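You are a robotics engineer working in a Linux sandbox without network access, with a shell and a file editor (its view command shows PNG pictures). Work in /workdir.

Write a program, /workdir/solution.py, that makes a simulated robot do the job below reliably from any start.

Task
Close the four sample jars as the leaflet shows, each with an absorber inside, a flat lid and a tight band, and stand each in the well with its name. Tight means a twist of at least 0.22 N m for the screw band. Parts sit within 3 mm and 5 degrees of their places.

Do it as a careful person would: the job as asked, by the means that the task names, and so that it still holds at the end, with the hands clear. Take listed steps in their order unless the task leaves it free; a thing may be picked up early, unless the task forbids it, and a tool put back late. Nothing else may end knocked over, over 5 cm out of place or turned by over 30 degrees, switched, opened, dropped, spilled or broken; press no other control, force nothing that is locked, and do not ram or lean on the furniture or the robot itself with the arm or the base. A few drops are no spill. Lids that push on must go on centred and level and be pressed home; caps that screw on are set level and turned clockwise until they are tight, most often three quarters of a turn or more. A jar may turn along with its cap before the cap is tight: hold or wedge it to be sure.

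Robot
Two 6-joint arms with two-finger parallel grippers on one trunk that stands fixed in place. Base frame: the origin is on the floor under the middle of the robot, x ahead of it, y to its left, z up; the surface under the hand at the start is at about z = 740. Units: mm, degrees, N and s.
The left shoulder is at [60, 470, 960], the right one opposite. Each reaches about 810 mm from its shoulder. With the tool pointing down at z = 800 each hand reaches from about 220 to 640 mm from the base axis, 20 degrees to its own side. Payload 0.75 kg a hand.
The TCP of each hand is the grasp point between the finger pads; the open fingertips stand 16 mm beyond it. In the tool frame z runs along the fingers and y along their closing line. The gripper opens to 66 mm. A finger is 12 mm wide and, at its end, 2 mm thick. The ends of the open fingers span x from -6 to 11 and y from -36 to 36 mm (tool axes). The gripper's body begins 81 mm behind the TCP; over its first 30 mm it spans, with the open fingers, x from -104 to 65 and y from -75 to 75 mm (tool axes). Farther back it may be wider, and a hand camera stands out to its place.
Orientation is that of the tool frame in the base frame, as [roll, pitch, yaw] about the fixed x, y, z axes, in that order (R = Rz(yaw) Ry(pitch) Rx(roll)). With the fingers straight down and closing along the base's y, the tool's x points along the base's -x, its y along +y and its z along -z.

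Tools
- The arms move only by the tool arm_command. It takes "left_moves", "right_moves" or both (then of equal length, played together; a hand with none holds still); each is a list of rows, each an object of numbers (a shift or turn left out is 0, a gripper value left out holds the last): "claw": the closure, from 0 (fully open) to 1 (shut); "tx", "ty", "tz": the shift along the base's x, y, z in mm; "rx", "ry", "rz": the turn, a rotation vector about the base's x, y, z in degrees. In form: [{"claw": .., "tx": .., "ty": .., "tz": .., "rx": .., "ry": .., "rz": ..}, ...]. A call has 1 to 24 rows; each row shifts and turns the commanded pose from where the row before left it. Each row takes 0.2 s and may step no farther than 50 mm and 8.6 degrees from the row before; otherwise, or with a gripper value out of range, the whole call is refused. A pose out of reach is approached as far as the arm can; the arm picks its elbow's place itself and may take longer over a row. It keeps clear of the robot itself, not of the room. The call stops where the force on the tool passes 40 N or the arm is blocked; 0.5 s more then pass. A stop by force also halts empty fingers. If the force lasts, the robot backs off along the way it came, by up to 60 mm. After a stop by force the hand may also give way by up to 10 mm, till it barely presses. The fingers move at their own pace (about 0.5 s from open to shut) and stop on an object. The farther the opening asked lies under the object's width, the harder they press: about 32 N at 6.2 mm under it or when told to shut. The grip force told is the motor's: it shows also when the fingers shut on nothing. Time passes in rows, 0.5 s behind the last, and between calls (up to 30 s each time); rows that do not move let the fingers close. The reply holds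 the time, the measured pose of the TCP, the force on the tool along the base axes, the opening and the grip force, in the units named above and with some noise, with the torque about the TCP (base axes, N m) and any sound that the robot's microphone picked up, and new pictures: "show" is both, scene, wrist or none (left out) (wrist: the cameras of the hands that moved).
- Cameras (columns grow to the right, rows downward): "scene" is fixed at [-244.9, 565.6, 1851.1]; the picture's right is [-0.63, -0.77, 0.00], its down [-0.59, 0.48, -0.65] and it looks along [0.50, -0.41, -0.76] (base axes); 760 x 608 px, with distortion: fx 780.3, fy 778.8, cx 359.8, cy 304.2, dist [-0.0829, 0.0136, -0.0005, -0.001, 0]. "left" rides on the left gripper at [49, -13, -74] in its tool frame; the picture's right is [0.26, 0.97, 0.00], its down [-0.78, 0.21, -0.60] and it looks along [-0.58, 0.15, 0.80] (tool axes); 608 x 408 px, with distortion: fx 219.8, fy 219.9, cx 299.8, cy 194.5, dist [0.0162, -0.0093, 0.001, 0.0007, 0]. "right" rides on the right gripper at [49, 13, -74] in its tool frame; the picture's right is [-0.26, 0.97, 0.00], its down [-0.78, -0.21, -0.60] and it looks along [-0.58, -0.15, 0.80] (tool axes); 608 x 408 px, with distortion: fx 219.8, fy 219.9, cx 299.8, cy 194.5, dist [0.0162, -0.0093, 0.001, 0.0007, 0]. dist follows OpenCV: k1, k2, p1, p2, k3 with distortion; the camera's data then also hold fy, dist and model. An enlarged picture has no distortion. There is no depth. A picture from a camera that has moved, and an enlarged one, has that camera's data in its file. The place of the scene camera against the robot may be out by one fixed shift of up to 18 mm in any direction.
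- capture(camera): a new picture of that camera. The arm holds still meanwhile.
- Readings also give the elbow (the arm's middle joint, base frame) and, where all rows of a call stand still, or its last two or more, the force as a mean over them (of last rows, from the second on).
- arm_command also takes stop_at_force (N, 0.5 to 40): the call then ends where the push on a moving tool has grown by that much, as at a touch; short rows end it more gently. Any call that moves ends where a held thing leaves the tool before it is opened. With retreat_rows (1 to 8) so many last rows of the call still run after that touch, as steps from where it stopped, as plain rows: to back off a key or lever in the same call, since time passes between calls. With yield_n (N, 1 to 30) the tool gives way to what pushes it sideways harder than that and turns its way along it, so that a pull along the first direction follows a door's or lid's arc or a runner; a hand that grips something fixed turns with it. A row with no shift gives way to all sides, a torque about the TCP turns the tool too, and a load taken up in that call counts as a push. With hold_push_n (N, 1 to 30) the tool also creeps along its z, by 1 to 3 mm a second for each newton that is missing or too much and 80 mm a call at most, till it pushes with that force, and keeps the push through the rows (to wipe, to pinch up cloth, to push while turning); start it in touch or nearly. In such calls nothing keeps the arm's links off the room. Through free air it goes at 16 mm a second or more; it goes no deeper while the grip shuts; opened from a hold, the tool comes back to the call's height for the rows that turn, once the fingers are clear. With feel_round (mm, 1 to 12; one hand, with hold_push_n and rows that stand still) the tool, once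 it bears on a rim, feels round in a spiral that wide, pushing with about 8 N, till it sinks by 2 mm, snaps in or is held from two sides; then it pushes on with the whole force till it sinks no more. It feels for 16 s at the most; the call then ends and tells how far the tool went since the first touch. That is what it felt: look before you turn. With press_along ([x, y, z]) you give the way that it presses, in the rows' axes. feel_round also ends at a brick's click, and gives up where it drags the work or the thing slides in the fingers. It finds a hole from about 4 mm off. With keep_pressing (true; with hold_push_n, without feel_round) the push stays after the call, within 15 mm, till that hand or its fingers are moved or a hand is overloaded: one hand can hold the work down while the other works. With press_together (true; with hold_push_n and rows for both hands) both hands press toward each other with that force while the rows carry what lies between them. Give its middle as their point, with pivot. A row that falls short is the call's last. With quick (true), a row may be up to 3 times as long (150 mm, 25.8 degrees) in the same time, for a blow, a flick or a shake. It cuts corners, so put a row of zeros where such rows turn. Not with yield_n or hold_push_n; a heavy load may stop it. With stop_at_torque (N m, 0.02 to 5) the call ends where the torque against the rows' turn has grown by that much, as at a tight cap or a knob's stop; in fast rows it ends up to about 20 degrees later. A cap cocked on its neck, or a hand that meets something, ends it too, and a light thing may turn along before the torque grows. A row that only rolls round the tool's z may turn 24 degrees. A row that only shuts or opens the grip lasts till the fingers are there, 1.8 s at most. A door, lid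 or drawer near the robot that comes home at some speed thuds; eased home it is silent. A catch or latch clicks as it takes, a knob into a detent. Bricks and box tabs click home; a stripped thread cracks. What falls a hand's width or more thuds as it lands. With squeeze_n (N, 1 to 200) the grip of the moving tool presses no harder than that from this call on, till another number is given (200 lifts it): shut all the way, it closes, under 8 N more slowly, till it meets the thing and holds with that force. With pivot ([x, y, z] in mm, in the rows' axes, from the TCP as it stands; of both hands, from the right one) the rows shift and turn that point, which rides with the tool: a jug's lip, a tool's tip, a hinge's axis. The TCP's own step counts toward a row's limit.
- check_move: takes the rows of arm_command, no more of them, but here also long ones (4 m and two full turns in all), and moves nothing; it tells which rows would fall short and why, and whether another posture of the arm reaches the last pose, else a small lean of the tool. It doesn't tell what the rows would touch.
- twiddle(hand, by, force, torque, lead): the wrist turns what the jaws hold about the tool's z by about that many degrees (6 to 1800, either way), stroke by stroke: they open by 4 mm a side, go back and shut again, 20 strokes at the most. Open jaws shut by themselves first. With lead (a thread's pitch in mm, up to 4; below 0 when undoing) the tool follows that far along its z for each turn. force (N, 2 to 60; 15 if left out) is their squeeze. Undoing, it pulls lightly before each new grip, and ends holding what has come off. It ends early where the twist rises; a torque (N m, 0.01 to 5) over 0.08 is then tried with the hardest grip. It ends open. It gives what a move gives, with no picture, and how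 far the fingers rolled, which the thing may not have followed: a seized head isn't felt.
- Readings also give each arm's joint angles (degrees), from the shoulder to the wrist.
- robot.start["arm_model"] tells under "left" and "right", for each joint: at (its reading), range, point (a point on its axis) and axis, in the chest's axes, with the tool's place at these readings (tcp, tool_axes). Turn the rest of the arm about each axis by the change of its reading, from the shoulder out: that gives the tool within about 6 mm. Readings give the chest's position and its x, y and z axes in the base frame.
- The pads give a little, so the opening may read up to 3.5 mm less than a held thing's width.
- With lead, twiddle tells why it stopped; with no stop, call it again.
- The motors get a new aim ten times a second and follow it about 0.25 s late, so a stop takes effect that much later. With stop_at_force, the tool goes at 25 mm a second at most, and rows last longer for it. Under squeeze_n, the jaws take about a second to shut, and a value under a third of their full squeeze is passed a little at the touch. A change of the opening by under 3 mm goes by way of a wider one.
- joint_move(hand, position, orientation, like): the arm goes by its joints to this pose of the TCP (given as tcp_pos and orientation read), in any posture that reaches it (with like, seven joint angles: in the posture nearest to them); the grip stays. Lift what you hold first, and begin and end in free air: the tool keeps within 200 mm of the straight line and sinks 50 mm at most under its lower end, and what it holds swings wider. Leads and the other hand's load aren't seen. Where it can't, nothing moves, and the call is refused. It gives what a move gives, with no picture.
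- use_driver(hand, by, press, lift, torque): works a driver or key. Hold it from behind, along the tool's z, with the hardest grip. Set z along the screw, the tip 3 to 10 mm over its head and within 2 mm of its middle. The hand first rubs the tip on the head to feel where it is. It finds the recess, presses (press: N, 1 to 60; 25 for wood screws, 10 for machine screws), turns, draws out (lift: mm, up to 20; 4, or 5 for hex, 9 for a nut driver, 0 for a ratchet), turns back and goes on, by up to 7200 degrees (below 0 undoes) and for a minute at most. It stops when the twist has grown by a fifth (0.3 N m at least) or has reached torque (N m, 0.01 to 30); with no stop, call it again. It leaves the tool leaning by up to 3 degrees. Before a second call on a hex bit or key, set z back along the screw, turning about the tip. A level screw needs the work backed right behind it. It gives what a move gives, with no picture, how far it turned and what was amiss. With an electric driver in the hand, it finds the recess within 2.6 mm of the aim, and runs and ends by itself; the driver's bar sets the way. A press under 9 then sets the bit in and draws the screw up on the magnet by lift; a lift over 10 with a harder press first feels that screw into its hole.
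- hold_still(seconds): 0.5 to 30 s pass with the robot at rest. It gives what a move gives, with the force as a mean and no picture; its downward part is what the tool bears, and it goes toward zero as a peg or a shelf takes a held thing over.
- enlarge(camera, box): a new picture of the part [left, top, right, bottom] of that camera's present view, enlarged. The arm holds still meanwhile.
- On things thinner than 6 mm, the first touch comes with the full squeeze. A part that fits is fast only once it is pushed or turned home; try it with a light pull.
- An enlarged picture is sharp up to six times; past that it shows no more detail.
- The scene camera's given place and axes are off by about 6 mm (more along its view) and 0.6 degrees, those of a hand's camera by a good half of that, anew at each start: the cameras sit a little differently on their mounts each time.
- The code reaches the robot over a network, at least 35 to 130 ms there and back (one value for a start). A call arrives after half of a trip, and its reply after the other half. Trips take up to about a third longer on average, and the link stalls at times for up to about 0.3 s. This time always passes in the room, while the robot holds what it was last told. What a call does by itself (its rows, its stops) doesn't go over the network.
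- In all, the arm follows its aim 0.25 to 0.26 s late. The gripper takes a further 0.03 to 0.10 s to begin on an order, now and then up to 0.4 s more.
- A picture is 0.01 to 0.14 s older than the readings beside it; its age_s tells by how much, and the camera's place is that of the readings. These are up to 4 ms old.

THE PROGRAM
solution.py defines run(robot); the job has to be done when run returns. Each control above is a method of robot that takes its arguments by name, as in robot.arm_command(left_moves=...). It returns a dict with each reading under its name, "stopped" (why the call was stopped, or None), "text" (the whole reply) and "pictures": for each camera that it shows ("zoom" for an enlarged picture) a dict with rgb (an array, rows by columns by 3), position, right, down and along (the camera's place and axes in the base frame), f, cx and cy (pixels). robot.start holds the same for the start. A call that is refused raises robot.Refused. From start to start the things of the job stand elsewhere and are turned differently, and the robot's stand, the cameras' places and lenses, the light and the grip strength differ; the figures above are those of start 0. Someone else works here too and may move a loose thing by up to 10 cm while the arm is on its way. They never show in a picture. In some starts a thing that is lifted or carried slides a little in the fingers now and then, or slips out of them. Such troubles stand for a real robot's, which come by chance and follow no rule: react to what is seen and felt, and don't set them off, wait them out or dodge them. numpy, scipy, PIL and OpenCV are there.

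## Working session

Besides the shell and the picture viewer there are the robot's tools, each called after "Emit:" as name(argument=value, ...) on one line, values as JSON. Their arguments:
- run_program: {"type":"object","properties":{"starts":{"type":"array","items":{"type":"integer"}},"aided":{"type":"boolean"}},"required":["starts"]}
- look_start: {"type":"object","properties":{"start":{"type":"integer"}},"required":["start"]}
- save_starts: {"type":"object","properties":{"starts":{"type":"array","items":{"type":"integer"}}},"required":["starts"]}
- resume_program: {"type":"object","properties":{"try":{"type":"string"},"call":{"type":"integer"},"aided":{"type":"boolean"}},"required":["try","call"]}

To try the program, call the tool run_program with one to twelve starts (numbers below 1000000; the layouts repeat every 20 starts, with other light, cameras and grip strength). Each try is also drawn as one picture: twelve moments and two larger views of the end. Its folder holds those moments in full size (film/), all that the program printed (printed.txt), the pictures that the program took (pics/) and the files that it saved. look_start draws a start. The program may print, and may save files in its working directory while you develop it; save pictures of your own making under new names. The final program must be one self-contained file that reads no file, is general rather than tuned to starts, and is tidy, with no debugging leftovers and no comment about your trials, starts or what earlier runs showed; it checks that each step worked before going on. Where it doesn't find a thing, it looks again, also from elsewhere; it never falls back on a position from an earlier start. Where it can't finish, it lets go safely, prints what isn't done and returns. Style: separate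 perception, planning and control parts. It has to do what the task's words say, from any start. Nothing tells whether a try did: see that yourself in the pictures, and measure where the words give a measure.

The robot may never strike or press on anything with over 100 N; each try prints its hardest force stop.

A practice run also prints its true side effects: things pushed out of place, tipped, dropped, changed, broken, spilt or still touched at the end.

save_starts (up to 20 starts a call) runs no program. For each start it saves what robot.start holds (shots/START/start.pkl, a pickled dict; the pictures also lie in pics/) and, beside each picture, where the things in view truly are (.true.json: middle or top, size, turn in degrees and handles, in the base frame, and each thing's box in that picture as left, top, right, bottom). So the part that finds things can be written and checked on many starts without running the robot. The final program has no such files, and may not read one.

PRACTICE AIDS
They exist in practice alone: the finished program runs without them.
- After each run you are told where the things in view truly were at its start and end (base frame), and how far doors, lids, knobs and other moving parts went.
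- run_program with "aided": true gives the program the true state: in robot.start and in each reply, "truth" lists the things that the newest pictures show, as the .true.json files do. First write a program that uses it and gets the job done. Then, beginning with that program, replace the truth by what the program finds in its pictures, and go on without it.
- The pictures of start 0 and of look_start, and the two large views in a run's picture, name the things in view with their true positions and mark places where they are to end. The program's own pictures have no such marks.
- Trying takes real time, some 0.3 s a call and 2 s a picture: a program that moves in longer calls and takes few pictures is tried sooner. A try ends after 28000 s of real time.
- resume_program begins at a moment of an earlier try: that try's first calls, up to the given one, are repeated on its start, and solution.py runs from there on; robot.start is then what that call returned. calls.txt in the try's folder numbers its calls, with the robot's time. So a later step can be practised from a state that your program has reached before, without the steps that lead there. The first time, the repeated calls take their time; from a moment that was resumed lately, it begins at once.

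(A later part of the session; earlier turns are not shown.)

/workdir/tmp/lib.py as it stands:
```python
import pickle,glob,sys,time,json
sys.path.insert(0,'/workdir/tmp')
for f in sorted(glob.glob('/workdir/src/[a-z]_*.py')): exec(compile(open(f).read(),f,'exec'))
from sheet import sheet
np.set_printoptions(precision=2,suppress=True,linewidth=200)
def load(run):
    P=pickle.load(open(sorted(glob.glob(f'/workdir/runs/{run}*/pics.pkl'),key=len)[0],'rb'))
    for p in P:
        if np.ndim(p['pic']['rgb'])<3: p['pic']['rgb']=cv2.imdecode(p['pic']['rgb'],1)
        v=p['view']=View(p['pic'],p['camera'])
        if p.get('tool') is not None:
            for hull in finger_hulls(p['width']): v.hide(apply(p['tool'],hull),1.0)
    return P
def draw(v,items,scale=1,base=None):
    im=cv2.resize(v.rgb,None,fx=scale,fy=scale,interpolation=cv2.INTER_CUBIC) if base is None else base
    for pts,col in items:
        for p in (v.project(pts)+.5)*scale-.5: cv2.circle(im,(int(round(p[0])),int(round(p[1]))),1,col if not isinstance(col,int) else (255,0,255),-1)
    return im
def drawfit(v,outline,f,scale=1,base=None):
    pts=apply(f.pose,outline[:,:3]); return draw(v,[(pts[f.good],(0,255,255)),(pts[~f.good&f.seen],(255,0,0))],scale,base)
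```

```bash
cd /workdir; grep -E "^X|text|!!" runs/034_start103/o.txt | cut -c1-330 | head -70; cat tmp/t15.py
```

```text
X before free z 819.7 F [  9.8 -10.5   6.9] M [0.31 0.3  0.02] (([409.0, 29.0, 809.0], 10.0, 0), ([409.0, 29.0, 779.0], -68.0, 0), ([371.0, 74.0, 753.0], -12.0, 0))
X after  free through | rolled 280 in 8.6s z 818.3 F [0.2 0.4 2.2] M [ 0.17 -0.04  0.01] (([408.0, 30.0, 808.0], 90.0, 1), ([409.0, 29.0, 780.0], -168.0, 1), ([371.0, 74.0, 753.0], -12.0, 0))
X before second z 819.1 F [ 11.4 -12.7   9.4] M [ 0.34  0.46 -0.01] (([408.0, 29.0, 807.0], 90.0, 0), ([408.0, 29.0, 779.0], -168.0, 0), ([371.0, 74.0, 753.0], -12.0, 0))
X after  second through | rolled 199 in 8.6s z 817.7 F [ 4.9 -6.3  5.6] M [0.24 0.43 0.09] (([408.0, 29.0, 806.0], -108.0, 1), ([408.0, 28.0, 779.0], 124.0, 1), ([371.0, 74.0, 753.0], -12.0, 0))
X before press22 0.2 z 815.5 F [ 5.5 -5.  20.1] M [0.7  0.4  0.03] (([410.0, 28.0, 806.0], -106.0, 0), ([410.0, 28.0, 779.0], 130.0, 0), ([371.0, 74.0, 753.0], -12.0, 0))
   text 61 stopped in row 15 (left hand): the torque grew by the amount asked; the commanded pose is now the measured one
X after  press22 0.2 the left arm stopped: stopped in row 15 (left hand): the torque grew by the amount asked;  | rolled 54 in 3.8s z 814.4 F [-1.7  1.3  1.1] M [-0.18 -0.18 -0.09] (([410.0, 28.0, 805.0], -161.0, 0), ([410.0, 29.0, 779.0], 127.0, 0), ([371.0, 74.0, 753.0], -12.0, 0))
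X before press22 0.25 z 813.9 F [ 4.4 -4.7 14.9] M [ 0.44  0.41 -0.02] (([410.0, 28.0, 805.0], -161.0, 1), ([410.0, 28.0, 779.0], 128.0, 1), ([371.0, 74.0, 753.0], -12.0, 0))
   text 83 stopped in row 14 (left hand): the torque grew by the amount asked; the commanded pose is now the measured one
X after  press22 0.25 the left arm stopped: stopped in row 14 (left hand): the torque grew by the amount asked;  | rolled 52 in 5.8s z 812.0 F [-2.1  2.9 -0.2] M [-0.23 -0.15 -0.1 ] (([410.0, 29.0, 806.0], 154.0, 1), ([410.0, 29.0, 779.0], 82.0, 1), ([371.0, 74.0, 753.0], -12.0, 0))
X before press22 0.3 z 811.8 F [ 2.2 -1.2 14.9] M [ 0.38  0.38 -0.1 ] (([410.0, 28.0, 806.0], 157.0, 1), ([409.0, 28.0, 779.0], 86.0, 1), ([371.0, 74.0, 753.0], -12.0, 0))
X after  press22 0.3 through | rolled 59 in 6.0s z 808.0 F [-14.8  20.    6.1] M [-0.28 -0.16  0.14] (([410.0, 29.0, 805.0], 104.0, 0), ([410.0, 29.0, 779.0], 33.0, 0), ([371.0, 74.0, 753.0], -12.0, 0))
X before free z 821.4 F [ 1.4 -2.6 10.7] M [ 0.27  0.56 -0.06] (([427.0, 115.0, 809.0], -170.0, 1), ([427.0, 115.0, 779.0], -98.0, 0), ([371.0, 74.0, 753.0], -12.0, 0))
X after  free through | rolled 280 in 14.4s z 818.8 F [ 1.4 -3.4  6.6] M [0.28 0.38 0.07] (([427.0, 116.0, 807.0], -89.0, 1), ([427.0, 115.0, 780.0], -145.0, 1), ([371.0, 74.0, 753.0], -12.0, 0))
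X before second push z 819.8 F [ 8.8 -7.1  6.9] M [ 0.16  0.47 -0.02] (([425.0, 117.0, 807.0], -89.0, 0), ([425.0, 117.0, 779.0], -145.0, 0), ([371.0, 75.0, 753.0], -11.0, 0))
X after  second push through | rolled 189 in 6.4s z 809.3 F [ 2.3 -2.4 15.1] M [0.27 0.35 0.27] (([427.0, 117.0, 805.0], 93.0, 0), ([427.0, 117.0, 779.0], 172.0, 0), ([371.0, 75.0, 753.0], -11.0, 0))
X before hold12 0.25 z 816.9 F [ 2.6 -3.7  2.2] M [-0.04 -0.08  0.04] (([426.0, 117.0, 805.0], 95.0, 0), ([426.0, 117.0, 779.0], 174.0, 0), ([371.0, 75.0, 753.0], -11.0, 0))
   text 163 stopped in row 8 (left hand): the torque grew by the amount asked; the commanded pose is now the measured one
X after  hold12 0.25 the left arm stopped: stopped in row 8 (left hand): the torque grew by the amount asked; t | rolled 26 in 3.9s z 813.9 F [-0.5 -0.3  1.1] M [-0.19 -0.02 -0.06] (([427.0, 116.0, 805.0], 76.0, 0), ([427.0, 116.0, 779.0], 156.0, 0), ([371.0, 75.0, 753.0], -11.0, 0))
X before hold18 0.25 z 816.9 F [ 1.  -1.2  2.3] M [0.23 0.33 0.04] (([427.0, 117.0, 805.0], 76.0, 0), ([427.0, 117.0, 779.0], 156.0, 0), ([371.0, 75.0, 753.0], -11.0, 0))
   text 187 stopped in row 4 (left hand): the torque grew by the amount asked; the commanded pose is now the measured one
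X after  hold18 0.25 the left arm stopped: stopped in row 4 (left hand): the torque grew by the amount asked; t | rolled 12 in 1.7s z 815.2 F [-0.4 -0.3  2.1] M [-0.21 -0.06 -0.05] (([428.0, 116.0, 805.0], 69.0, 0), ([427.0, 116.0, 779.0], 150.0, 0), ([371.0, 75.0, 753.0], -11.0, 0))
X before hold18 0.3 z 817.7 F [-1.4  1.7  0.3] M [-0.2  -0.07 -0.02] (([427.0, 115.0, 805.0], 68.0, 0), ([427.0, 116.0, 779.0], 149.0, 0), ([371.0, 75.0, 753.0], -11.0, 0))
   text 206 stopped in row 12 (left hand): the torque grew by the amount asked; the commanded pose is now the measured one
X after  hold18 0.3 the left arm stopped: stopped in row 12 (left hand): the torque grew by the amount asked;  | rolled 42 in 5.0s z 804.7 F [ 1.5 -2.6  3.9] M [-0.21 -0.13 -0.09] (([428.0, 116.0, 805.0], 42.0, 0), ([428.0, 116.0, 779.0], 123.0, 0), ([371.0, 74.0, 753.0], -12.0, 0))
X before free z 821.7 F [ 6.5 -9.  10.2] M [0.34 0.27 0.06] (([318.0, 48.0, 809.0], -40.0, 0), ([318.0, 48.0, 779.0], -162.0, 0), ([371.0, 74.0, 753.0], -12.0, 0))
X after  free through | rolled 280 in 9.8s z 819.8 F [-3.5  5.4  3.9] M [-0.12 -0.01  0.11] (([317.0, 49.0, 807.0], 40.0, 2), ([318.0, 48.0, 780.0], 158.0, 2), ([371.0, 74.0, 753.0], -12.0, 0))
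X before second z 818.0 F [ 2.1 -6.8 15.5] M [ 0.37  0.49 -0.03] (([319.0, 48.0, 807.0], 38.0, 0), ([319.0, 48.0, 779.0], 157.0, 0), ([371.0, 74.0, 753.0], -12.0, 0))
   text 243 stopped in row 22 (left hand): the torque grew by the amount asked; the commanded pose is now the measured one
X after  second the left arm stopped: stopped in row 22 (left hand): the torque grew by the amount asked;  | rolled 164 in 7.7s z 816.3 F [ 1.1 -1.2  0.3] M [ 0.08  0.18 -0.04] (([319.0, 47.0, 805.0], -124.0, 1), ([319.0, 47.0, 779.0], 118.0, 1), ([371.0, 74.0, 753.0], -12.0, 0))
X before tilt8 10 0.3 z 814.5 F [  7.7 -15.3   9. ] M [ 0.42  0.11 -0.1 ] (([320.0, 48.0, 806.0], -124.0, 1), ([320.0, 48.0, 779.0], 118.0, 1), ([371.0, 74.0, 753.0], -12.0, 0))
X after  tilt8 10 0.3 through | rolled 39 in 3.2s z 812.8 F [  4.1 -11.9   4.8] M [0.1  0.28 0.12] (([318.0, 50.0, 805.0], -161.0, 0), ([318.0, 50.0, 779.0], 81.0, 0), ([371.0, 74.0, 753.0], -12.0, 0))
X before tilt12 10 0.3 z 815.7 F [  8.1 -13.4   9.8] M [ 0.49  0.1  -0.15] (([320.0, 53.0, 807.0], -160.0, 5), ([319.0, 51.0, 781.0], 82.0, 5), ([371.0, 74.0, 753.0], -12.0, 0))
X after  tilt12 10 0.3 through | rolled 39 in 3.4s z 814.7 F [-3.9  0.6  3.8] M [-0.35 -0.14  0.3 ] (([319.0, 54.0, 808.0], 162.0, 7), ([318.0, 51.0, 782.0], 44.0, 7), ([371.0, 75.0, 753.0], -12.0, 0))
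X before tilt-12 14 0.35 z 818.3 F [-11.9  24.   15.7] M [-0.23  0.1   0.02] (([319.0, 41.0, 809.0], 158.0, 10), ([319.0, 45.0, 783.0], 39.0, 10), ([371.0, 75.0, 753.0], -12.0, 0))
   text 305 stopped in row 7 (left hand): the torque grew by the amount asked; the commanded pose is now the measured one
X after  tilt-12 14 0.35 the left arm stopped: stopped in row 7 (left hand): the torque grew by the amount asked; t | rolled 21 in 3.1s z 818.4 F [ 0.7 -3.3  1. ] M [-0.17 -0.04 -0.13] (([320.0, 39.0, 809.0], 137.0, 12), ([319.0, 45.0, 784.0], 23.0, 12), ([371.0, 75.0, 753.0], -12.0, 0))
X before free z 821.1 F [ 2.6 -3.5 14.7] M [0.3  0.46 0.03] (([318.0, 48.0, 805.0], 135.0, 0), ([336.0, 135.0, 779.0], -178.0, 0), ([371.0, 75.0, 753.0], -12.0, 0))
X after  free through | rolled 280 in 12.8s z 818.3 F [-0.8 -1.5  7.1] M [0.39 0.34 0.08] (([318.0, 48.0, 805.0], 135.0, 0), ([336.0, 135.0, 780.0], 169.0, 2), ([371.0, 75.0, 753.0], -12.0, 0))
X before second z 816.7 F [ 4.  -3.4 12.7] M [0.25 0.51 0.  ] (([318.0, 48.0, 805.0], 135.0, 0), ([336.0, 135.0, 779.0], 168.0, 0), ([371.0, 75.0, 753.0], -12.0, 0))
X after  second through | rolled 199 in 10.3s z 815.0 F [-0.8 -1.6  7.4] M [-0.06  0.15  0.1 ] (([318.0, 48.0, 805.0], 135.0, 0), ([336.0, 134.0, 779.0], 65.0, 1), ([371.0, 75.0, 753.0], -12.0, 0))
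X before side10 12 0.3 z 817.0 F [ 11.4 -12.3  10.8] M [ 0.19  0.1  -0.01] (([318.0, 48.0, 805.0], 135.0, 0), ([336.0, 136.0, 779.0], 69.0, 0), ([371.0, 75.0, 753.0], -12.0, 0))
X after  side10 12 0.3 through | rolled 39 in 4.2s z 816.5 F [ 8.3 -8.7  7.9] M [ 0.01 -0.04  0.18] (([318.0, 48.0, 805.0], 135.0, 0), ([335.0, 135.0, 779.0], 32.0, 1), ([371.0, 75.0, 753.0], -12.0, 0))
X before side16 12 0.3 z 816.6 F [ 15.  -13.2   9.5] M [0.24 0.09 0.03] (([318.0, 48.0, 805.0], 135.0, 0), ([335.0, 135.0, 780.0], 35.0, 1), ([371.0, 75.0, 753.0], -12.0, 0))
X after  side16 12 0.3 through | rolled 39 in 3.4s z 815.3 F [ 9.4 -7.8  7.4] M [-0.06 -0.13  0.2 ] (([318.0, 48.0, 805.0], 135.0, 0), ([335.0, 134.0, 779.0], 3.0, 1), ([371.0, 75.0, 753.0], -12.0, 0))
X before side-16 16 0.35 z 812.5 F [-13.   14.3  11.8] M [0.48 0.29 0.08] (([428.0, 116.0, 805.0], 42.0, 0), ([339.0, 133.0, 782.0], 5.0, 8), ([371.0, 75.0, 753.0], -12.0, 0))
X after  side-16 16 0.35 through | rolled 39 in 3.9s z 809.8 F [-10.    2.7   8.9] M [0.17 0.26 0.25] (([319.0, 49.0, 805.0], 135.0, 0), ([339.0, 135.0, 781.0], -26.0, 4), ([371.0, 75.0, 753.0], -12.0, 0))
from t14 import *
def fit(d,make,dz=0,sz=0.05,reach=3.0):
    v=d['v']; rng=np.random.default_rng(d['i']); g=pose(d['ref']+[*rng.normal(0,.8,2),dz]); T=g
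    for rc in (reach,1.0):
        f=fit_outline(v,make(Thing('jar',T,d['name']),v),T,rc,[3,3,sz,.05,.05,.01],g); T=f.pose
    e=rot_z(-azimuth(d['ref']-v.camera[:3,3]))@(T[:3,3]-d['ref'])
    return np.r_[e,f.count/max(f.seen.sum(),.6*len(f.seen))]
def var(profile,pol,use,fill=24.7):
    def make(t,v):
        P=parts(t,v,profile,fill)
        for p in P[:-1]: p[:,9:]=pol
        return np.vstack([P[k] for k in use])
    return make
def rep(name,make,**k):
    E=np.array([fit(d,make,**k) for d in D]); print(f'{name:34s} mean',E.mean(0).round(2),'sd',E.std(0).round(2),'max',np.abs(E[:,:2]-E[:,:2].mean(0)).max(0).round(1),'qmin %.2f'%E[:,3].min()); return E
if __name__=='__main__':
    rep('current',thing_outline)
    Pf=[(25.2,23.7),(28,8.7),(28,-2),(28,-12),(28,-18)]
    rep('any cut',var(Pf,ANY,[0,1,2,3,5]))
    rep('lighter',var(Pf,LIGHTER,[0,1,2,3,5]))
    rep('lighter rim only',var(Pf,LIGHTER,[0]))
    rep('any rim only',var(Pf,ANY,[0]))
    rep('fill only',var(Pf,LIGHTER,[5]))
    rep('fill+rim',var(Pf,LIGHTER,[0,5]))
    rep('fill+sides',var(Pf,LIGHTER,[1,2,3,5]))
    Pg=[(25.2,23.7),(27,18),(28,8.7),(28,-2),(28,-12),(28,-18)]
    rep('thread',var(Pg,LIGHTER,[0,1,2,3,4,6]))
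    rep('thread z free',var(Pg,LIGHTER,[0,1,2,3,4,6]),sz=2)
```

```bash
cd /workdir; cp -r src src_032; cat tmp/t14.py | head -30; cat tmp/v.py tmp/o.sh tmp/rel.py; for s in 102 106 108; do echo == $s; grep -A14 "===== return_holder" runs/032_start$s/o.txt | cut -c1-200; done
```

```text
from lib import *
D=pickle.load(open('t13.pkl','rb'))
def mk(p):
    v=View(p['pic'],p['camera'])
    for hull in finger_hulls(p['width']): v.hide(apply(p['tool'],hull),1.0)
    return v
for d in D: d['v']=mk(d['p']); d['ref']=d['true']+d['off']+[0,0,784.3-779]
def parts(jar,view,profile,fill=24.7):
    eye=apply(inv(jar.pose),view.camera[:3,3])
    red, blue = np.subtract(FILLING_TINT[jar.name], (0.12, 0.2)) * [1, -1]
    filling = circle_outline((0, 0, 0), fill, unit((red + blue) / 3 - np.array([red, 0, blue])), 120)
    clear = (ray_radius(filling, eye, 23.7) < MOUTH_RADIUS) & (ray_radius(filling, eye, 13.0) < MOUTH_RADIUS + 0.5)
    return silhouette(profile,eye)+[filling[clear]]
if __name__=='__main__':
    # unwrapped average of the edge strength round circles, by angle from the line of sight
    ims=[];labs=[]
    for z,r0,r1 in ((23.7,19,31),(0,20,30),(8.7,24,32),(-12,24,32)):
        rows=[]
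        for d in D[:34]:
            v=d['v']; az=azimuth(d['ref']-v.camera[:3,3])
            a=np.radians(az+np.arange(-130,131,1.0)); r=np.arange(r0,r1,0.1)
            pts=d['ref']+np.stack([r[:,None]*np.cos(a),r[:,None]*np.sin(a),0*r[:,None]*a+z],-1)
            rows.append(v.sample(v.rgb,v.project(pts)))
        if z==23.7: sheet(rows[:24],4,470,out='a.png',labels=[f"{d['run']} {d['i']} el {90-angle_between(d['v'].camera[:3,3]-d['ref'],UP):.0f}" for d in D])
from lib import *
run=sys.argv[1]; idx=[int(a) for a in sys.argv[4:]]
P=load(run)
sheet([P[i]['view'].rgb for i in idx],int(sys.argv[2]),int(sys.argv[3]),labels=[f"{i} {P[i]['tag'][-32:]}" for i in idx])
#!/bin/bash
# o.sh run from-pattern [lines]
grep -v "joints allow" /workdir/runs/$1/o.txt | sed -e 's/array(//g; s/np.float64//g; s/None, //g; s/  */ /g; s/\.0,/,/g; s/\.0\]/]/g' | awk -v p="$2" 'f||$0~p{f=1;print}' | head -${3:-100} | cut -c1-200
import re,sys,glob,numpy as np
rows=[]
for f in sorted(glob.glob(f'/workdir/runs/{sys.argv[1]}_*/o.txt')):
    L=open(f).read().split('\n'); out=[]
    for i,l in enumerate(L):
        m=re.match(r'  RELEASE (\w+) (lid|band) \[(.*?)\] tilt (\S+) .*(\[[-\d., ]+\]|None)$',l)
        if m:
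            nxt=next((x for x in L[i+1:i+14] if x.startswith('  seated')),'')
            t=re.search(r"\('(\w+)'.*'tilt', ([\d.]+)",nxt); ok=bool(t and t[1]==m[2] and float(t[2])<2.8)
            d=eval(m[5]); p=np.array(eval(m[3])); b=np.arctan2(p[1]-(470 if m[1]=='left' else -470),p[0]-60)
            if d and abs(d[0])<6 and abs(d[1])<6:
                r=d[0]*np.cos(b)+d[1]*np.sin(b); s=-d[0]*np.sin(b)+d[1]*np.cos(b); rows.append((m[1]=='left',m[2]=='band',r,s,d[2],ok)); out.append(f"{m[1][0].upper() if m[1]=='left' else ''}{m[2][0]}({r:.1f},{s:.1f},{d[2]:.0f}){'' if ok else 'X'}")
            else: out.append(m[2][0]+'?'+('' if ok else 'X'))
    print(f.split('/')[-2][-3:],' '.join(out))
R=np.array(rows,float)
for l in (0,1):
  for b in (0,1):
    S=R[(R[:,0]==l)&(R[:,1]==b)]
    if len(S): print('left' if l else 'right','band' if b else 'lid',len(S),'mean',S[:,2:].mean(0).round(2),'sd',S[:,2:5].std(0).round(2))
== 102
===== return_holder [] call 1056 real 1772 cpu 77
  grip 66.0 -> 66.4 at [311.27 124.47 839.95] lean 1 F [-2.2  1.8 -3. ] q [ 55.  25.  99.  -2.  57. -90.]
pic 189 t=1785 call=1060 return_holder/look_at_holder
  holder (array([366.3,  80. , 765.9]), 92.7, 116, np.float64(0.78)) TRUE ([363.0, 79.0, 753.0], 92.0, 0)
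pic 190 t=1805 call=1068 return_holder/look_at_holder
  holder None TRUE ([430.0, 68.0, 753.0], 91.0, 0)
pic 191 t=1807 call=1070 return_holder/look_at_holder
  holder None TRUE ([430.0, 68.0, 753.0], 91.0, 0)
pic 192 t=1811 call=1072 return_holder/look_at_holder
  holder None TRUE ([430.0, 68.0, 753.0], 91.0, 0)
!! Setback: the holder is not where it was.
  grip 66.0 -> 66.4 at [ 432.54   91.49 1002.6 ] lean 1 F [ 11.1 -13.    1. ] q [ 46.  39.  43.  -1.  98. -45.]
  grip 66.0 -> 66.4 at [ 431.8    92.87 1040.37] lean 0 F [-17.9  18.8 -10.6] q [ 46.  42.  29.  -1. 108. -45.]
pic 193 t=1818 call=1077 return_holder/look_at_holder
  holder None TRUE ([430.0, 68.0, 753.0], 91.0, 0)
== 106
===== return_holder [] call 1013 real 1622 cpu 68
  grip 66.0 -> 66.2 at [328.77 139.89 836.89] lean 1 F [-0.3  0.4 -1.4] q [ 52.  25. 100.  -3.  57. -47.]
pic 181 t=1638 call=1017 return_holder/look_at_holder
  holder None TRUE ([364.0, 80.0, 753.0], -8.0, 0)
pic 182 t=1641 call=1019 return_holder/look_at_holder
  holder None TRUE ([364.0, 80.0, 753.0], -8.0, 0)
pic 183 t=1645 call=1021 return_holder/look_at_holder
  holder None TRUE ([364.0, 80.0, 753.0], -8.0, 0)
!! Setback: the holder is not where it was.
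  grip 66.0 -> 66.2 at [ 374.5    96.18 1005.66] lean 0 F [ 5.6 -7.8 -2.6] q [ 51.  27.  63.  -4.  92. -43.]
  grip 66.0 -> 66.2 at [ 374.83   96.26 1044.85] lean 0 F [-12.7  15.3  -7.2] q [ 51.  28.  54.  -4. 100. -43.]
pic 184 t=1652 call=1026 return_holder/look_at_holder
  holder None TRUE ([364.0, 80.0, 753.0], -8.0, 0)
pic 185 t=1655 call=1028 return_holder/look_at_holder
  holder None TRUE ([364.0, 80.0, 753.0], -8.0, 0)
== 108
===== return_holder [] call 1016 real 1651 cpu 63
  grip 66.0 -> 66.2 at [327.63 128.42 837.74] lean 0 F [ 1.6 -0.1  0.2] q [  52.   25.   99.    0.   54. -106.]
pic 179 t=1668 call=1020 return_holder/look_at_holder
  holder (array([364.8,  81.1, 765.9]), -92.1, 131, np.float64(0.94)) TRUE ([368.0, 80.0, 753.0], -92.0, 0)
pic 180 t=1686 call=1028 return_holder/look_at_holder
  holder None TRUE ([436.0, 68.0, 753.0], -93.0, 0)
pic 181 t=1689 call=1030 return_holder/look_at_holder
  holder None TRUE ([436.0, 68.0, 753.0], -93.0, 0)
pic 182 t=1693 call=1032 return_holder/look_at_holder
  holder (array([433.2,  68.5, 766.4]), -93.2, 180, np.float64(0.69)) TRUE ([436.0, 68.0, 753.0], -93.0, 0)
pic 183 t=1713 call=1040 return_holder/look_at_holder
  holder None TRUE ([507.0, 60.0, 753.0], -94.0, 0)
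pic 184 t=1716 call=1042 return_holder/look_at_holder
  holder None TRUE ([507.0, 60.0, 753.0], -94.0, 0)
pic 185 t=1718 call=1044 return_holder/look_at_holder
```

```bash
cd /workdir; for s in 101 103 107 102; do echo == $s; awk '/===== tighten/{f=1} f' runs/032_start$s/o.txt | grep -E "seated|refit|=====|holder" | cut -c1-170 | head -26; done
```

```text
== 101
===== tighten ['pumpkin'] call 829 real 1212 cpu 64
  holder (array([416.3,  82. , 766.5]), 70.2, 63, np.float64(0.94)) TRUE ([411.0, 80.0, 753.0], 70.0, 0)
  seated ('band', None, array([433.8,  26.4, 816.3]), 'tilt', 0.1, 'q', 0.97) TRUE ([428.0, 24.0, 809.0], -121.0, 0)
  refit ('band', None, array([434.8,  24.9, 816.7]), 'tilt', 0.0, 'q', 0.97) moved [ 1.  -1.5  0.4] TRUE ([428.0, 24.0, 809.0], -121.0, 0)
  refit ('band', None, array([436.1,  26. , 814.2]), 'tilt', 0.1, 'q', 0.98) moved [ 1.3  1.1 -2.4] TRUE ([430.0, 25.0, 806.0], -41.0, 0)
===== tighten ['beet'] call 888 real 1317 cpu 64
  holder (array([415.9,  81.6, 766.3]), 70.3, 100, np.float64(0.85)) TRUE ([411.0, 80.0, 753.0], 70.0, 0)
  seated ('band', None, array([465.6, 113.2, 816.1]), 'tilt', 0.1, 'q', 0.98) TRUE ([461.0, 111.0, 809.0], -92.0, 0)
  refit ('band', None, array([466.6, 111.9, 816.7]), 'tilt', 0.1, 'q', 0.99) moved [ 1.  -1.3  0.6] TRUE ([461.0, 111.0, 809.0], -92.0, 0)
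  refit ('band', None, array([466.7, 112.5, 814.1]), 'tilt', 0.1, 'q', 0.99) moved [ 0.1  0.6 -2.6] TRUE ([461.0, 111.0, 807.0], -12.0, 0)
===== tighten ['tomato'] call 946 real 1433 cpu 65
  holder None TRUE ([411.0, 81.0, 753.0], 71.0, 0)
  seated ('band', None, array([351.6,  57. , 816.6]), 'tilt', 0.1, 'q', 0.98) TRUE ([430.0, 26.0, 805.0], 163.0, 0)
  refit ('band', None, array([352.3,  55.4, 817.2]), 'tilt', 0.1, 'q', 0.98) moved [ 0.7 -1.6  0.6] TRUE ([430.0, 26.0, 805.0], 163.0, 0)
  refit ('band', None, array([353. ,  55.6, 815.1]), 'tilt', 0.1, 'q', 0.98) moved [ 0.7  0.2 -2.1] TRUE ([430.0, 26.0, 805.0], 163.0, 0)
  refit ('band', None, array([352.1,  57.5, 812.9]), 'tilt', 0.1, 'q', 0.99) moved [-0.9  1.9 -2.1] TRUE ([429.0, 27.0, 805.0], 163.0, 0)
===== tighten ['spinach'] call 1026 real 1605 cpu 66
  holder (array([414.9,  86. , 766.1]), 69.3, 93, np.float64(0.76)) TRUE ([411.0, 84.0, 753.0], 69.0, 0)
  seated ('band', None, array([383.3, 146.4, 816. ]), 'tilt', 0.1, 'q', 0.98) TRUE ([379.0, 145.0, 809.0], -161.0, 0)
  refit ('band', None, array([384.3, 144.7, 816.5]), 'tilt', 0.0, 'q', 1.0) moved [ 1.  -1.7  0.5] TRUE ([379.0, 145.0, 809.0], -161.0, 0)
  refit ('band', None, array([384.2, 147. , 814.2]), 'tilt', 0.1, 'q', 0.99) moved [-0.   2.3 -2.3] TRUE ([379.0, 147.0, 807.0], -84.0, 0)
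  refit ('band', None, array([383.1, 148.7, 812.7]), 'tilt', 0.1, 'q', 1.0) moved [-1.1  1.6 -1.5] TRUE ([378.0, 149.0, 805.0], 21.0, 0)
===== return_holder [] call 1107 real 1765 cpu 66
pic 196 t=1815 call=1111 return_holder/look_at_holder
  holder (array([419.4,  91.1, 766.9]), 66.4, 109, np.float64(0.76)) TRUE ([415.0, 89.0, 753.0], 66.0, 0)
===== rest ['left'] call 1111 real 1768 cpu 67
== 103
===== tighten ['beet'] call 817 real 1204 cpu 67
  holder (array([373.8,  73.1, 766.3]), -11.4, 77, np.float64(0.82)) TRUE ([371.0, 74.0, 753.0], -12.0, 0)
  seated ('band', None, array([411.8,  28.7, 816.2]), 'tilt', 0.1, 'q', 0.99) TRUE ([409.0, 30.0, 809.0], 11.0, 0)
  refit ('band', None, array([410.4,  29.4, 816.1]), 'tilt', 0.1, 'q', 0.98) moved [-1.4  0.7 -0.1] TRUE ([409.0, 30.0, 809.0], 11.0, 0)
  refit ('band', None, array([409.2,  30. , 813.6]), 'tilt', 0.1, 'q', 0.99) moved [-1.2  0.6 -2.5] TRUE ([408.0, 30.0, 807.0], 89.0, 0)
  refit ('band', None, array([410.2,  30. , 811.8]), 'tilt', 0.1, 'q', 0.99) moved [ 1.  -0.  -1.7] TRUE ([409.0, 30.0, 805.0], 175.0, 0)
  refit ('band', None, array([407.7,  33.7, 811.9]), 'tilt', 0.1, 'q', 1.0) moved [-2.6  3.7  0.1] TRUE ([406.0, 34.0, 805.0], -92.0, 0)
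  holder (array([371.5,  76.9, 766.3]), -11.5, 67, np.float64(0.76)) TRUE ([369.0, 78.0, 753.0], -12.0, 0)
  seated ('band', None, array([409.5,  33. , 812.1]), 'tilt', 0.0, 'q', 0.99) TRUE ([407.0, 34.0, 805.0], -4.0, 0)
  refit ('band', None, array([408.2,  33.9, 812.2]), 'tilt', 0.1, 'q', 0.98) moved [-1.3  0.9  0. ] TRUE ([407.0, 34.0, 805.0], -4.0, 0)
===== tighten ['spinach'] call 971 real 1514 cpu 68
  holder (array([371.8,  77.5, 766.4]), -11.4, 64, np.float64(0.97)) TRUE ([369.0, 79.0, 753.0], -12.0, 0)
  seated ('band', None, array([427.5, 119.4, 816.3]), 'tilt', 0.1, 'q', 0.98) TRUE ([425.0, 120.0, 809.0], -170.0, 0)
  refit ('band', None, array([425.9, 120.3, 816. ]), 'tilt', 0.1, 'q', 0.99) moved [-1.6  0.9 -0.2] TRUE ([425.0, 120.0, 809.0], -170.0, 0)
  refit ('band', None, array([424.9, 120.6, 813.2]), 'tilt', 0.1, 'q', 0.99) moved [-1.   0.3 -2.8] TRUE ([424.0, 121.0, 806.0], -90.0, 0)
  refit ('band', None, array([424.1, 124. , 812. ]), 'tilt', 0.1, 'q', 1.0) moved [-0.8  3.4 -1.2] TRUE ([423.0, 124.0, 805.0], 4.0, 0)
  refit None moved None TRUE ([417.0, 130.0, 805.0], 117.0, 0)
  holder (array([368.2,  83.5, 766.2]), -8.6, 70, np.float64(0.73)) TRUE ([365.0, 84.0, 753.0], -8.0, 0)
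  seated ('band', None, array([420.3, 128.5, 811.9]), 'tilt', 0.0, 'q', 0.99) TRUE ([417.0, 130.0, 805.0], 117.0, 0)
  refit ('band', None, array([418.8, 129.3, 812.1]), 'tilt', 0.1, 'q', 0.99) moved [-1.5  0.8  0.3] TRUE ([417.0, 130.0, 805.0], 117.0, 0)
===== tighten ['pumpkin'] call 1092 real 1771 cpu 70
  holder (array([367.8,  85.3, 766.7]), -7.7, 163, np.float64(0.85)) TRUE ([366.0, 86.0, 753.0], -8.0, 0)
  seated ('band', None, array([317.6,  55.7, 816.1]), 'tilt', 0.1, 'q', 0.96) TRUE ([315.0, 57.0, 809.0], -36.0, 0)
  refit ('band', None, array([316.4,  56.9, 816. ]), 'tilt', 0.1, 'q', 1.0) moved [-1.2  1.2 -0.1] TRUE ([315.0, 57.0, 809.0], -36.0, 0)
  refit ('band', None, array([315.6,  57.6, 814.2]), 'tilt', 0.1, 'q', 0.99) moved [-0.8  0.7 -1.8] TRUE ([314.0, 58.0, 807.0], 44.0, 0)
  refit ('band', None, array([316.2,  57.2, 812.1]), 'tilt', 0.1, 'q', 0.98) moved [ 0.6 -0.4 -2.1] TRUE ([315.0, 57.0, 805.0], 124.0, 0)
== 107
===== tighten ['tomato'] call 908 real 1339 cpu 78
  holder None TRUE ([357.0, 82.0, 753.0], -170.0, 0)
  seated ('band', None, array([418.2,  37.7, 816.2]), 'tilt', 0.2, 'q', 0.98) TRUE ([411.0, 38.0, 809.0], 144.0, 0)
  refit ('band', None, array([416.6,  36.6, 816.5]), 'tilt', 0.1, 'q', 0.98) moved [-1.5 -1.   0.4] TRUE ([411.0, 38.0, 809.0], 144.0, 0)
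  refit ('band', None, array([416.5,  37.2, 813.4]), 'tilt', 0.1, 'q', 0.96) moved [-0.1  0.5 -3.1] TRUE ([411.0, 39.0, 806.0], -137.0, 0)
===== tighten ['spinach'] call 960 real 1438 cpu 78
  holder (array([364.6,  80.1, 766.9]), -170.2, 111, np.float64(0.84)) TRUE ([358.0, 81.0, 753.0], -170.0, 0)
  seated ('band', None, array([328.9,  20.2, 816.4]), 'tilt', 0.2, 'q', 0.95) TRUE ([322.0, 21.0, 809.0], 51.0, 0)
  refit ('band', None, array([327.2,  19.2, 816.4]), 'tilt', 0.1, 'q', 0.98) moved [-1.7 -1.   0.1] TRUE ([322.0, 21.0, 809.0], 51.0, 0)
  refit ('band', None, array([326.3,  20.9, 814.2]), 'tilt', 0.1, 'q', 0.97) moved [-0.9  1.7 -2.2] TRUE ([321.0, 23.0, 807.0], 130.0, 0)
===== tighten ['pumpkin'] call 1011 real 1560 cpu 79
  holder (array([363.5,  81. , 766.7]), -170.6, 84, np.float64(0.8)) TRUE ([357.0, 82.0, 753.0], -171.0, 0)
  seated ('band', None, array([403.9, 123.7, 816. ]), 'tilt', 0.2, 'q', 1.0) TRUE ([397.0, 124.0, 809.0], 170.0, 0)
  refit ('band', None, array([402.5, 122.7, 816.2]), 'tilt', 0.1, 'q', 0.98) moved [-1.4 -1.   0.2] TRUE ([397.0, 124.0, 809.0], 170.0, 0)
  refit ('band', None, array([402.4, 122. , 813.2]), 'tilt', 0.1, 'q', 0.98) moved [-0.1 -0.7 -3. ] TRUE ([397.0, 124.0, 806.0], -110.0, 0)
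===== tighten ['beet'] call 1065 real 1667 cpu 79
  holder (array([363.3,  81.2, 766.1]), -170.6, 151, np.float64(0.88)) TRUE ([357.0, 82.0, 753.0], -171.0, 0)
  seated ('band', None, array([312.7, 107.9, 815.9]), 'tilt', 0.2, 'q', 0.97) TRUE ([320.0, 24.0, 805.0], -70.0, 0)
  refit ('band', None, array([311.2, 106.8, 816.2]), 'tilt', 0.1, 'q', 0.97) moved [-1.5 -1.1  0.3] TRUE ([320.0, 24.0, 805.0], -70.0, 0)
  refit ('band', None, array([311.2, 107.5, 813.1]), 'tilt', 0.1, 'q', 0.96) moved [ 0.   0.7 -3.1] TRUE ([320.0, 24.0, 805.0], -70.0, 0)
===== return_holder [] call 1121 real 1759 cpu 80
pic 210 t=1893 call=1125 return_holder/look_at_holder
  holder (array([364.3,  79.7, 766.8]), -170.5, 137, np.float64(0.88)) TRUE ([358.0, 81.0, 753.0], -171.0, 0)
pic 211 t=1914 call=1133 return_holder/look_at_holder
  holder None TRUE ([424.0, 79.0, 753.0], -171.0, 0)
pic 212 t=1917 call=1135 return_holder/look_at_holder
== 102
===== tighten ['pumpkin'] call 765 real 1165 cpu 74
  holder (array([371.8,  70.4, 766.2]), 92.2, 65, np.float64(0.76)) TRUE ([369.0, 69.0, 753.0], 92.0, 0)
  seated ('band', None, array([408.8,  24.9, 815.7]), 'tilt', 0.2, 'q', 0.99) TRUE ([405.0, 24.0, 809.0], -92.0, 0)
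  refit ('band', None, array([407.3,  25. , 815.7]), 'tilt', 0.2, 'q', 0.98) moved [-1.4  0.1  0. ] TRUE ([405.0, 24.0, 809.0], -92.0, 0)
  refit ('band', None, array([407.3,  26.2, 813.9]), 'tilt', 0.3, 'q', 0.97) moved [-0.   1.2 -1.9] TRUE ([405.0, 25.0, 807.0], -10.0, 0)
  holder (array([370.3,  70.8, 766.1]), 92.0, 61, np.float64(0.76)) TRUE ([368.0, 70.0, 753.0], 91.0, 0)
  seated ('band', None, array([407.7,  26.6, 813.7]), 'tilt', 0.2, 'q', 0.99) TRUE ([404.0, 25.0, 807.0], -12.0, 0)
  refit ('band', None, array([406.5,  26.8, 814. ]), 'tilt', 0.2, 'q', 0.99) moved [-1.1  0.3  0.3] TRUE ([404.0, 25.0, 807.0], -12.0, 0)
  refit ('band', None, array([407.5,  27.1, 811.7]), 'tilt', 0.2, 'q', 0.98) moved [ 1.   0.3 -2.2] TRUE ([405.0, 26.0, 805.0], 87.0, 0)
===== tighten ['tomato'] call 865 real 1363 cpu 75
  holder (array([369.6,  73.2, 766.1]), 92.6, 64, np.float64(0.84)) TRUE ([367.0, 72.0, 753.0], 92.0, 0)
  seated ('band', None, array([319.9,  24.5, 815.3]), 'tilt', 0.1, 'q', 0.94) TRUE ([316.0, 24.0, 809.0], 25.0, 0)
  refit ('band', None, array([318.9,  24.9, 815.4]), 'tilt', 0.3, 'q', 0.99) moved [-1.   0.4  0.1] TRUE ([316.0, 24.0, 809.0], 25.0, 0)
  refit ('band', None, array([319.1,  25.9, 813.2]), 'tilt', 0.3, 'q', 0.99) moved [ 0.2  1.  -2.2] TRUE ([317.0, 25.0, 807.0], 105.0, 0)
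===== tighten ['beet'] call 919 real 1474 cpu 76
  holder (array([369.8,  73.7, 765.9]), 91.8, 129, np.float64(0.84)) TRUE ([367.0, 73.0, 753.0], 91.0, 0)
  seated ('band', None, array([404.1, 121.2, 816. ]), 'tilt', 0.2, 'q', 0.99) TRUE ([401.0, 120.0, 809.0], 39.0, 0)
  refit ('band', None, array([403. , 121.2, 816.3]), 'tilt', 0.3, 'q', 0.98) moved [-1.2  0.1  0.3] TRUE ([401.0, 120.0, 809.0], 39.0, 0)
  refit ('band', None, array([403.6, 120.2, 814.7]), 'tilt', 0.3, 'q', 0.99) moved [ 0.6 -1.  -1.5] TRUE ([402.0, 119.0, 808.0], 119.0, 0)
  refit ('band', None, array([401.7, 123.3, 812.1]), 'tilt', 0.3, 'q', 0.98) moved [-1.9  3.1 -2.6] TRUE ([400.0, 122.0, 805.0], -140.0, 0)
===== tighten ['spinach'] call 1001 real 1654 cpu 77
  holder (array([368. ,  77.2, 766.1]), 93.4, 123, np.float64(0.83)) TRUE ([365.0, 76.0, 753.0], 93.0, 0)
  seated ('band', None, array([313.4, 118.8, 815.7]), 'tilt', 0.2, 'q', 0.98) TRUE ([398.0, 124.0, 805.0], -179.0, 0)
  refit ('band', None, array([312.1, 118.9, 815.8]), 'tilt', 0.3, 'q', 0.99) moved [-1.2  0.1  0.2] TRUE ([398.0, 124.0, 805.0], -179.0, 0)
  refit ('band', None, array([311.6, 120.5, 813.1]), 'tilt', 0.3, 'q', 0.99) moved [-0.5  1.6 -2.7] TRUE ([398.0, 124.0, 805.0], -179.0, 0)
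===== return_holder [] call 1056 real 1772 cpu 77
```

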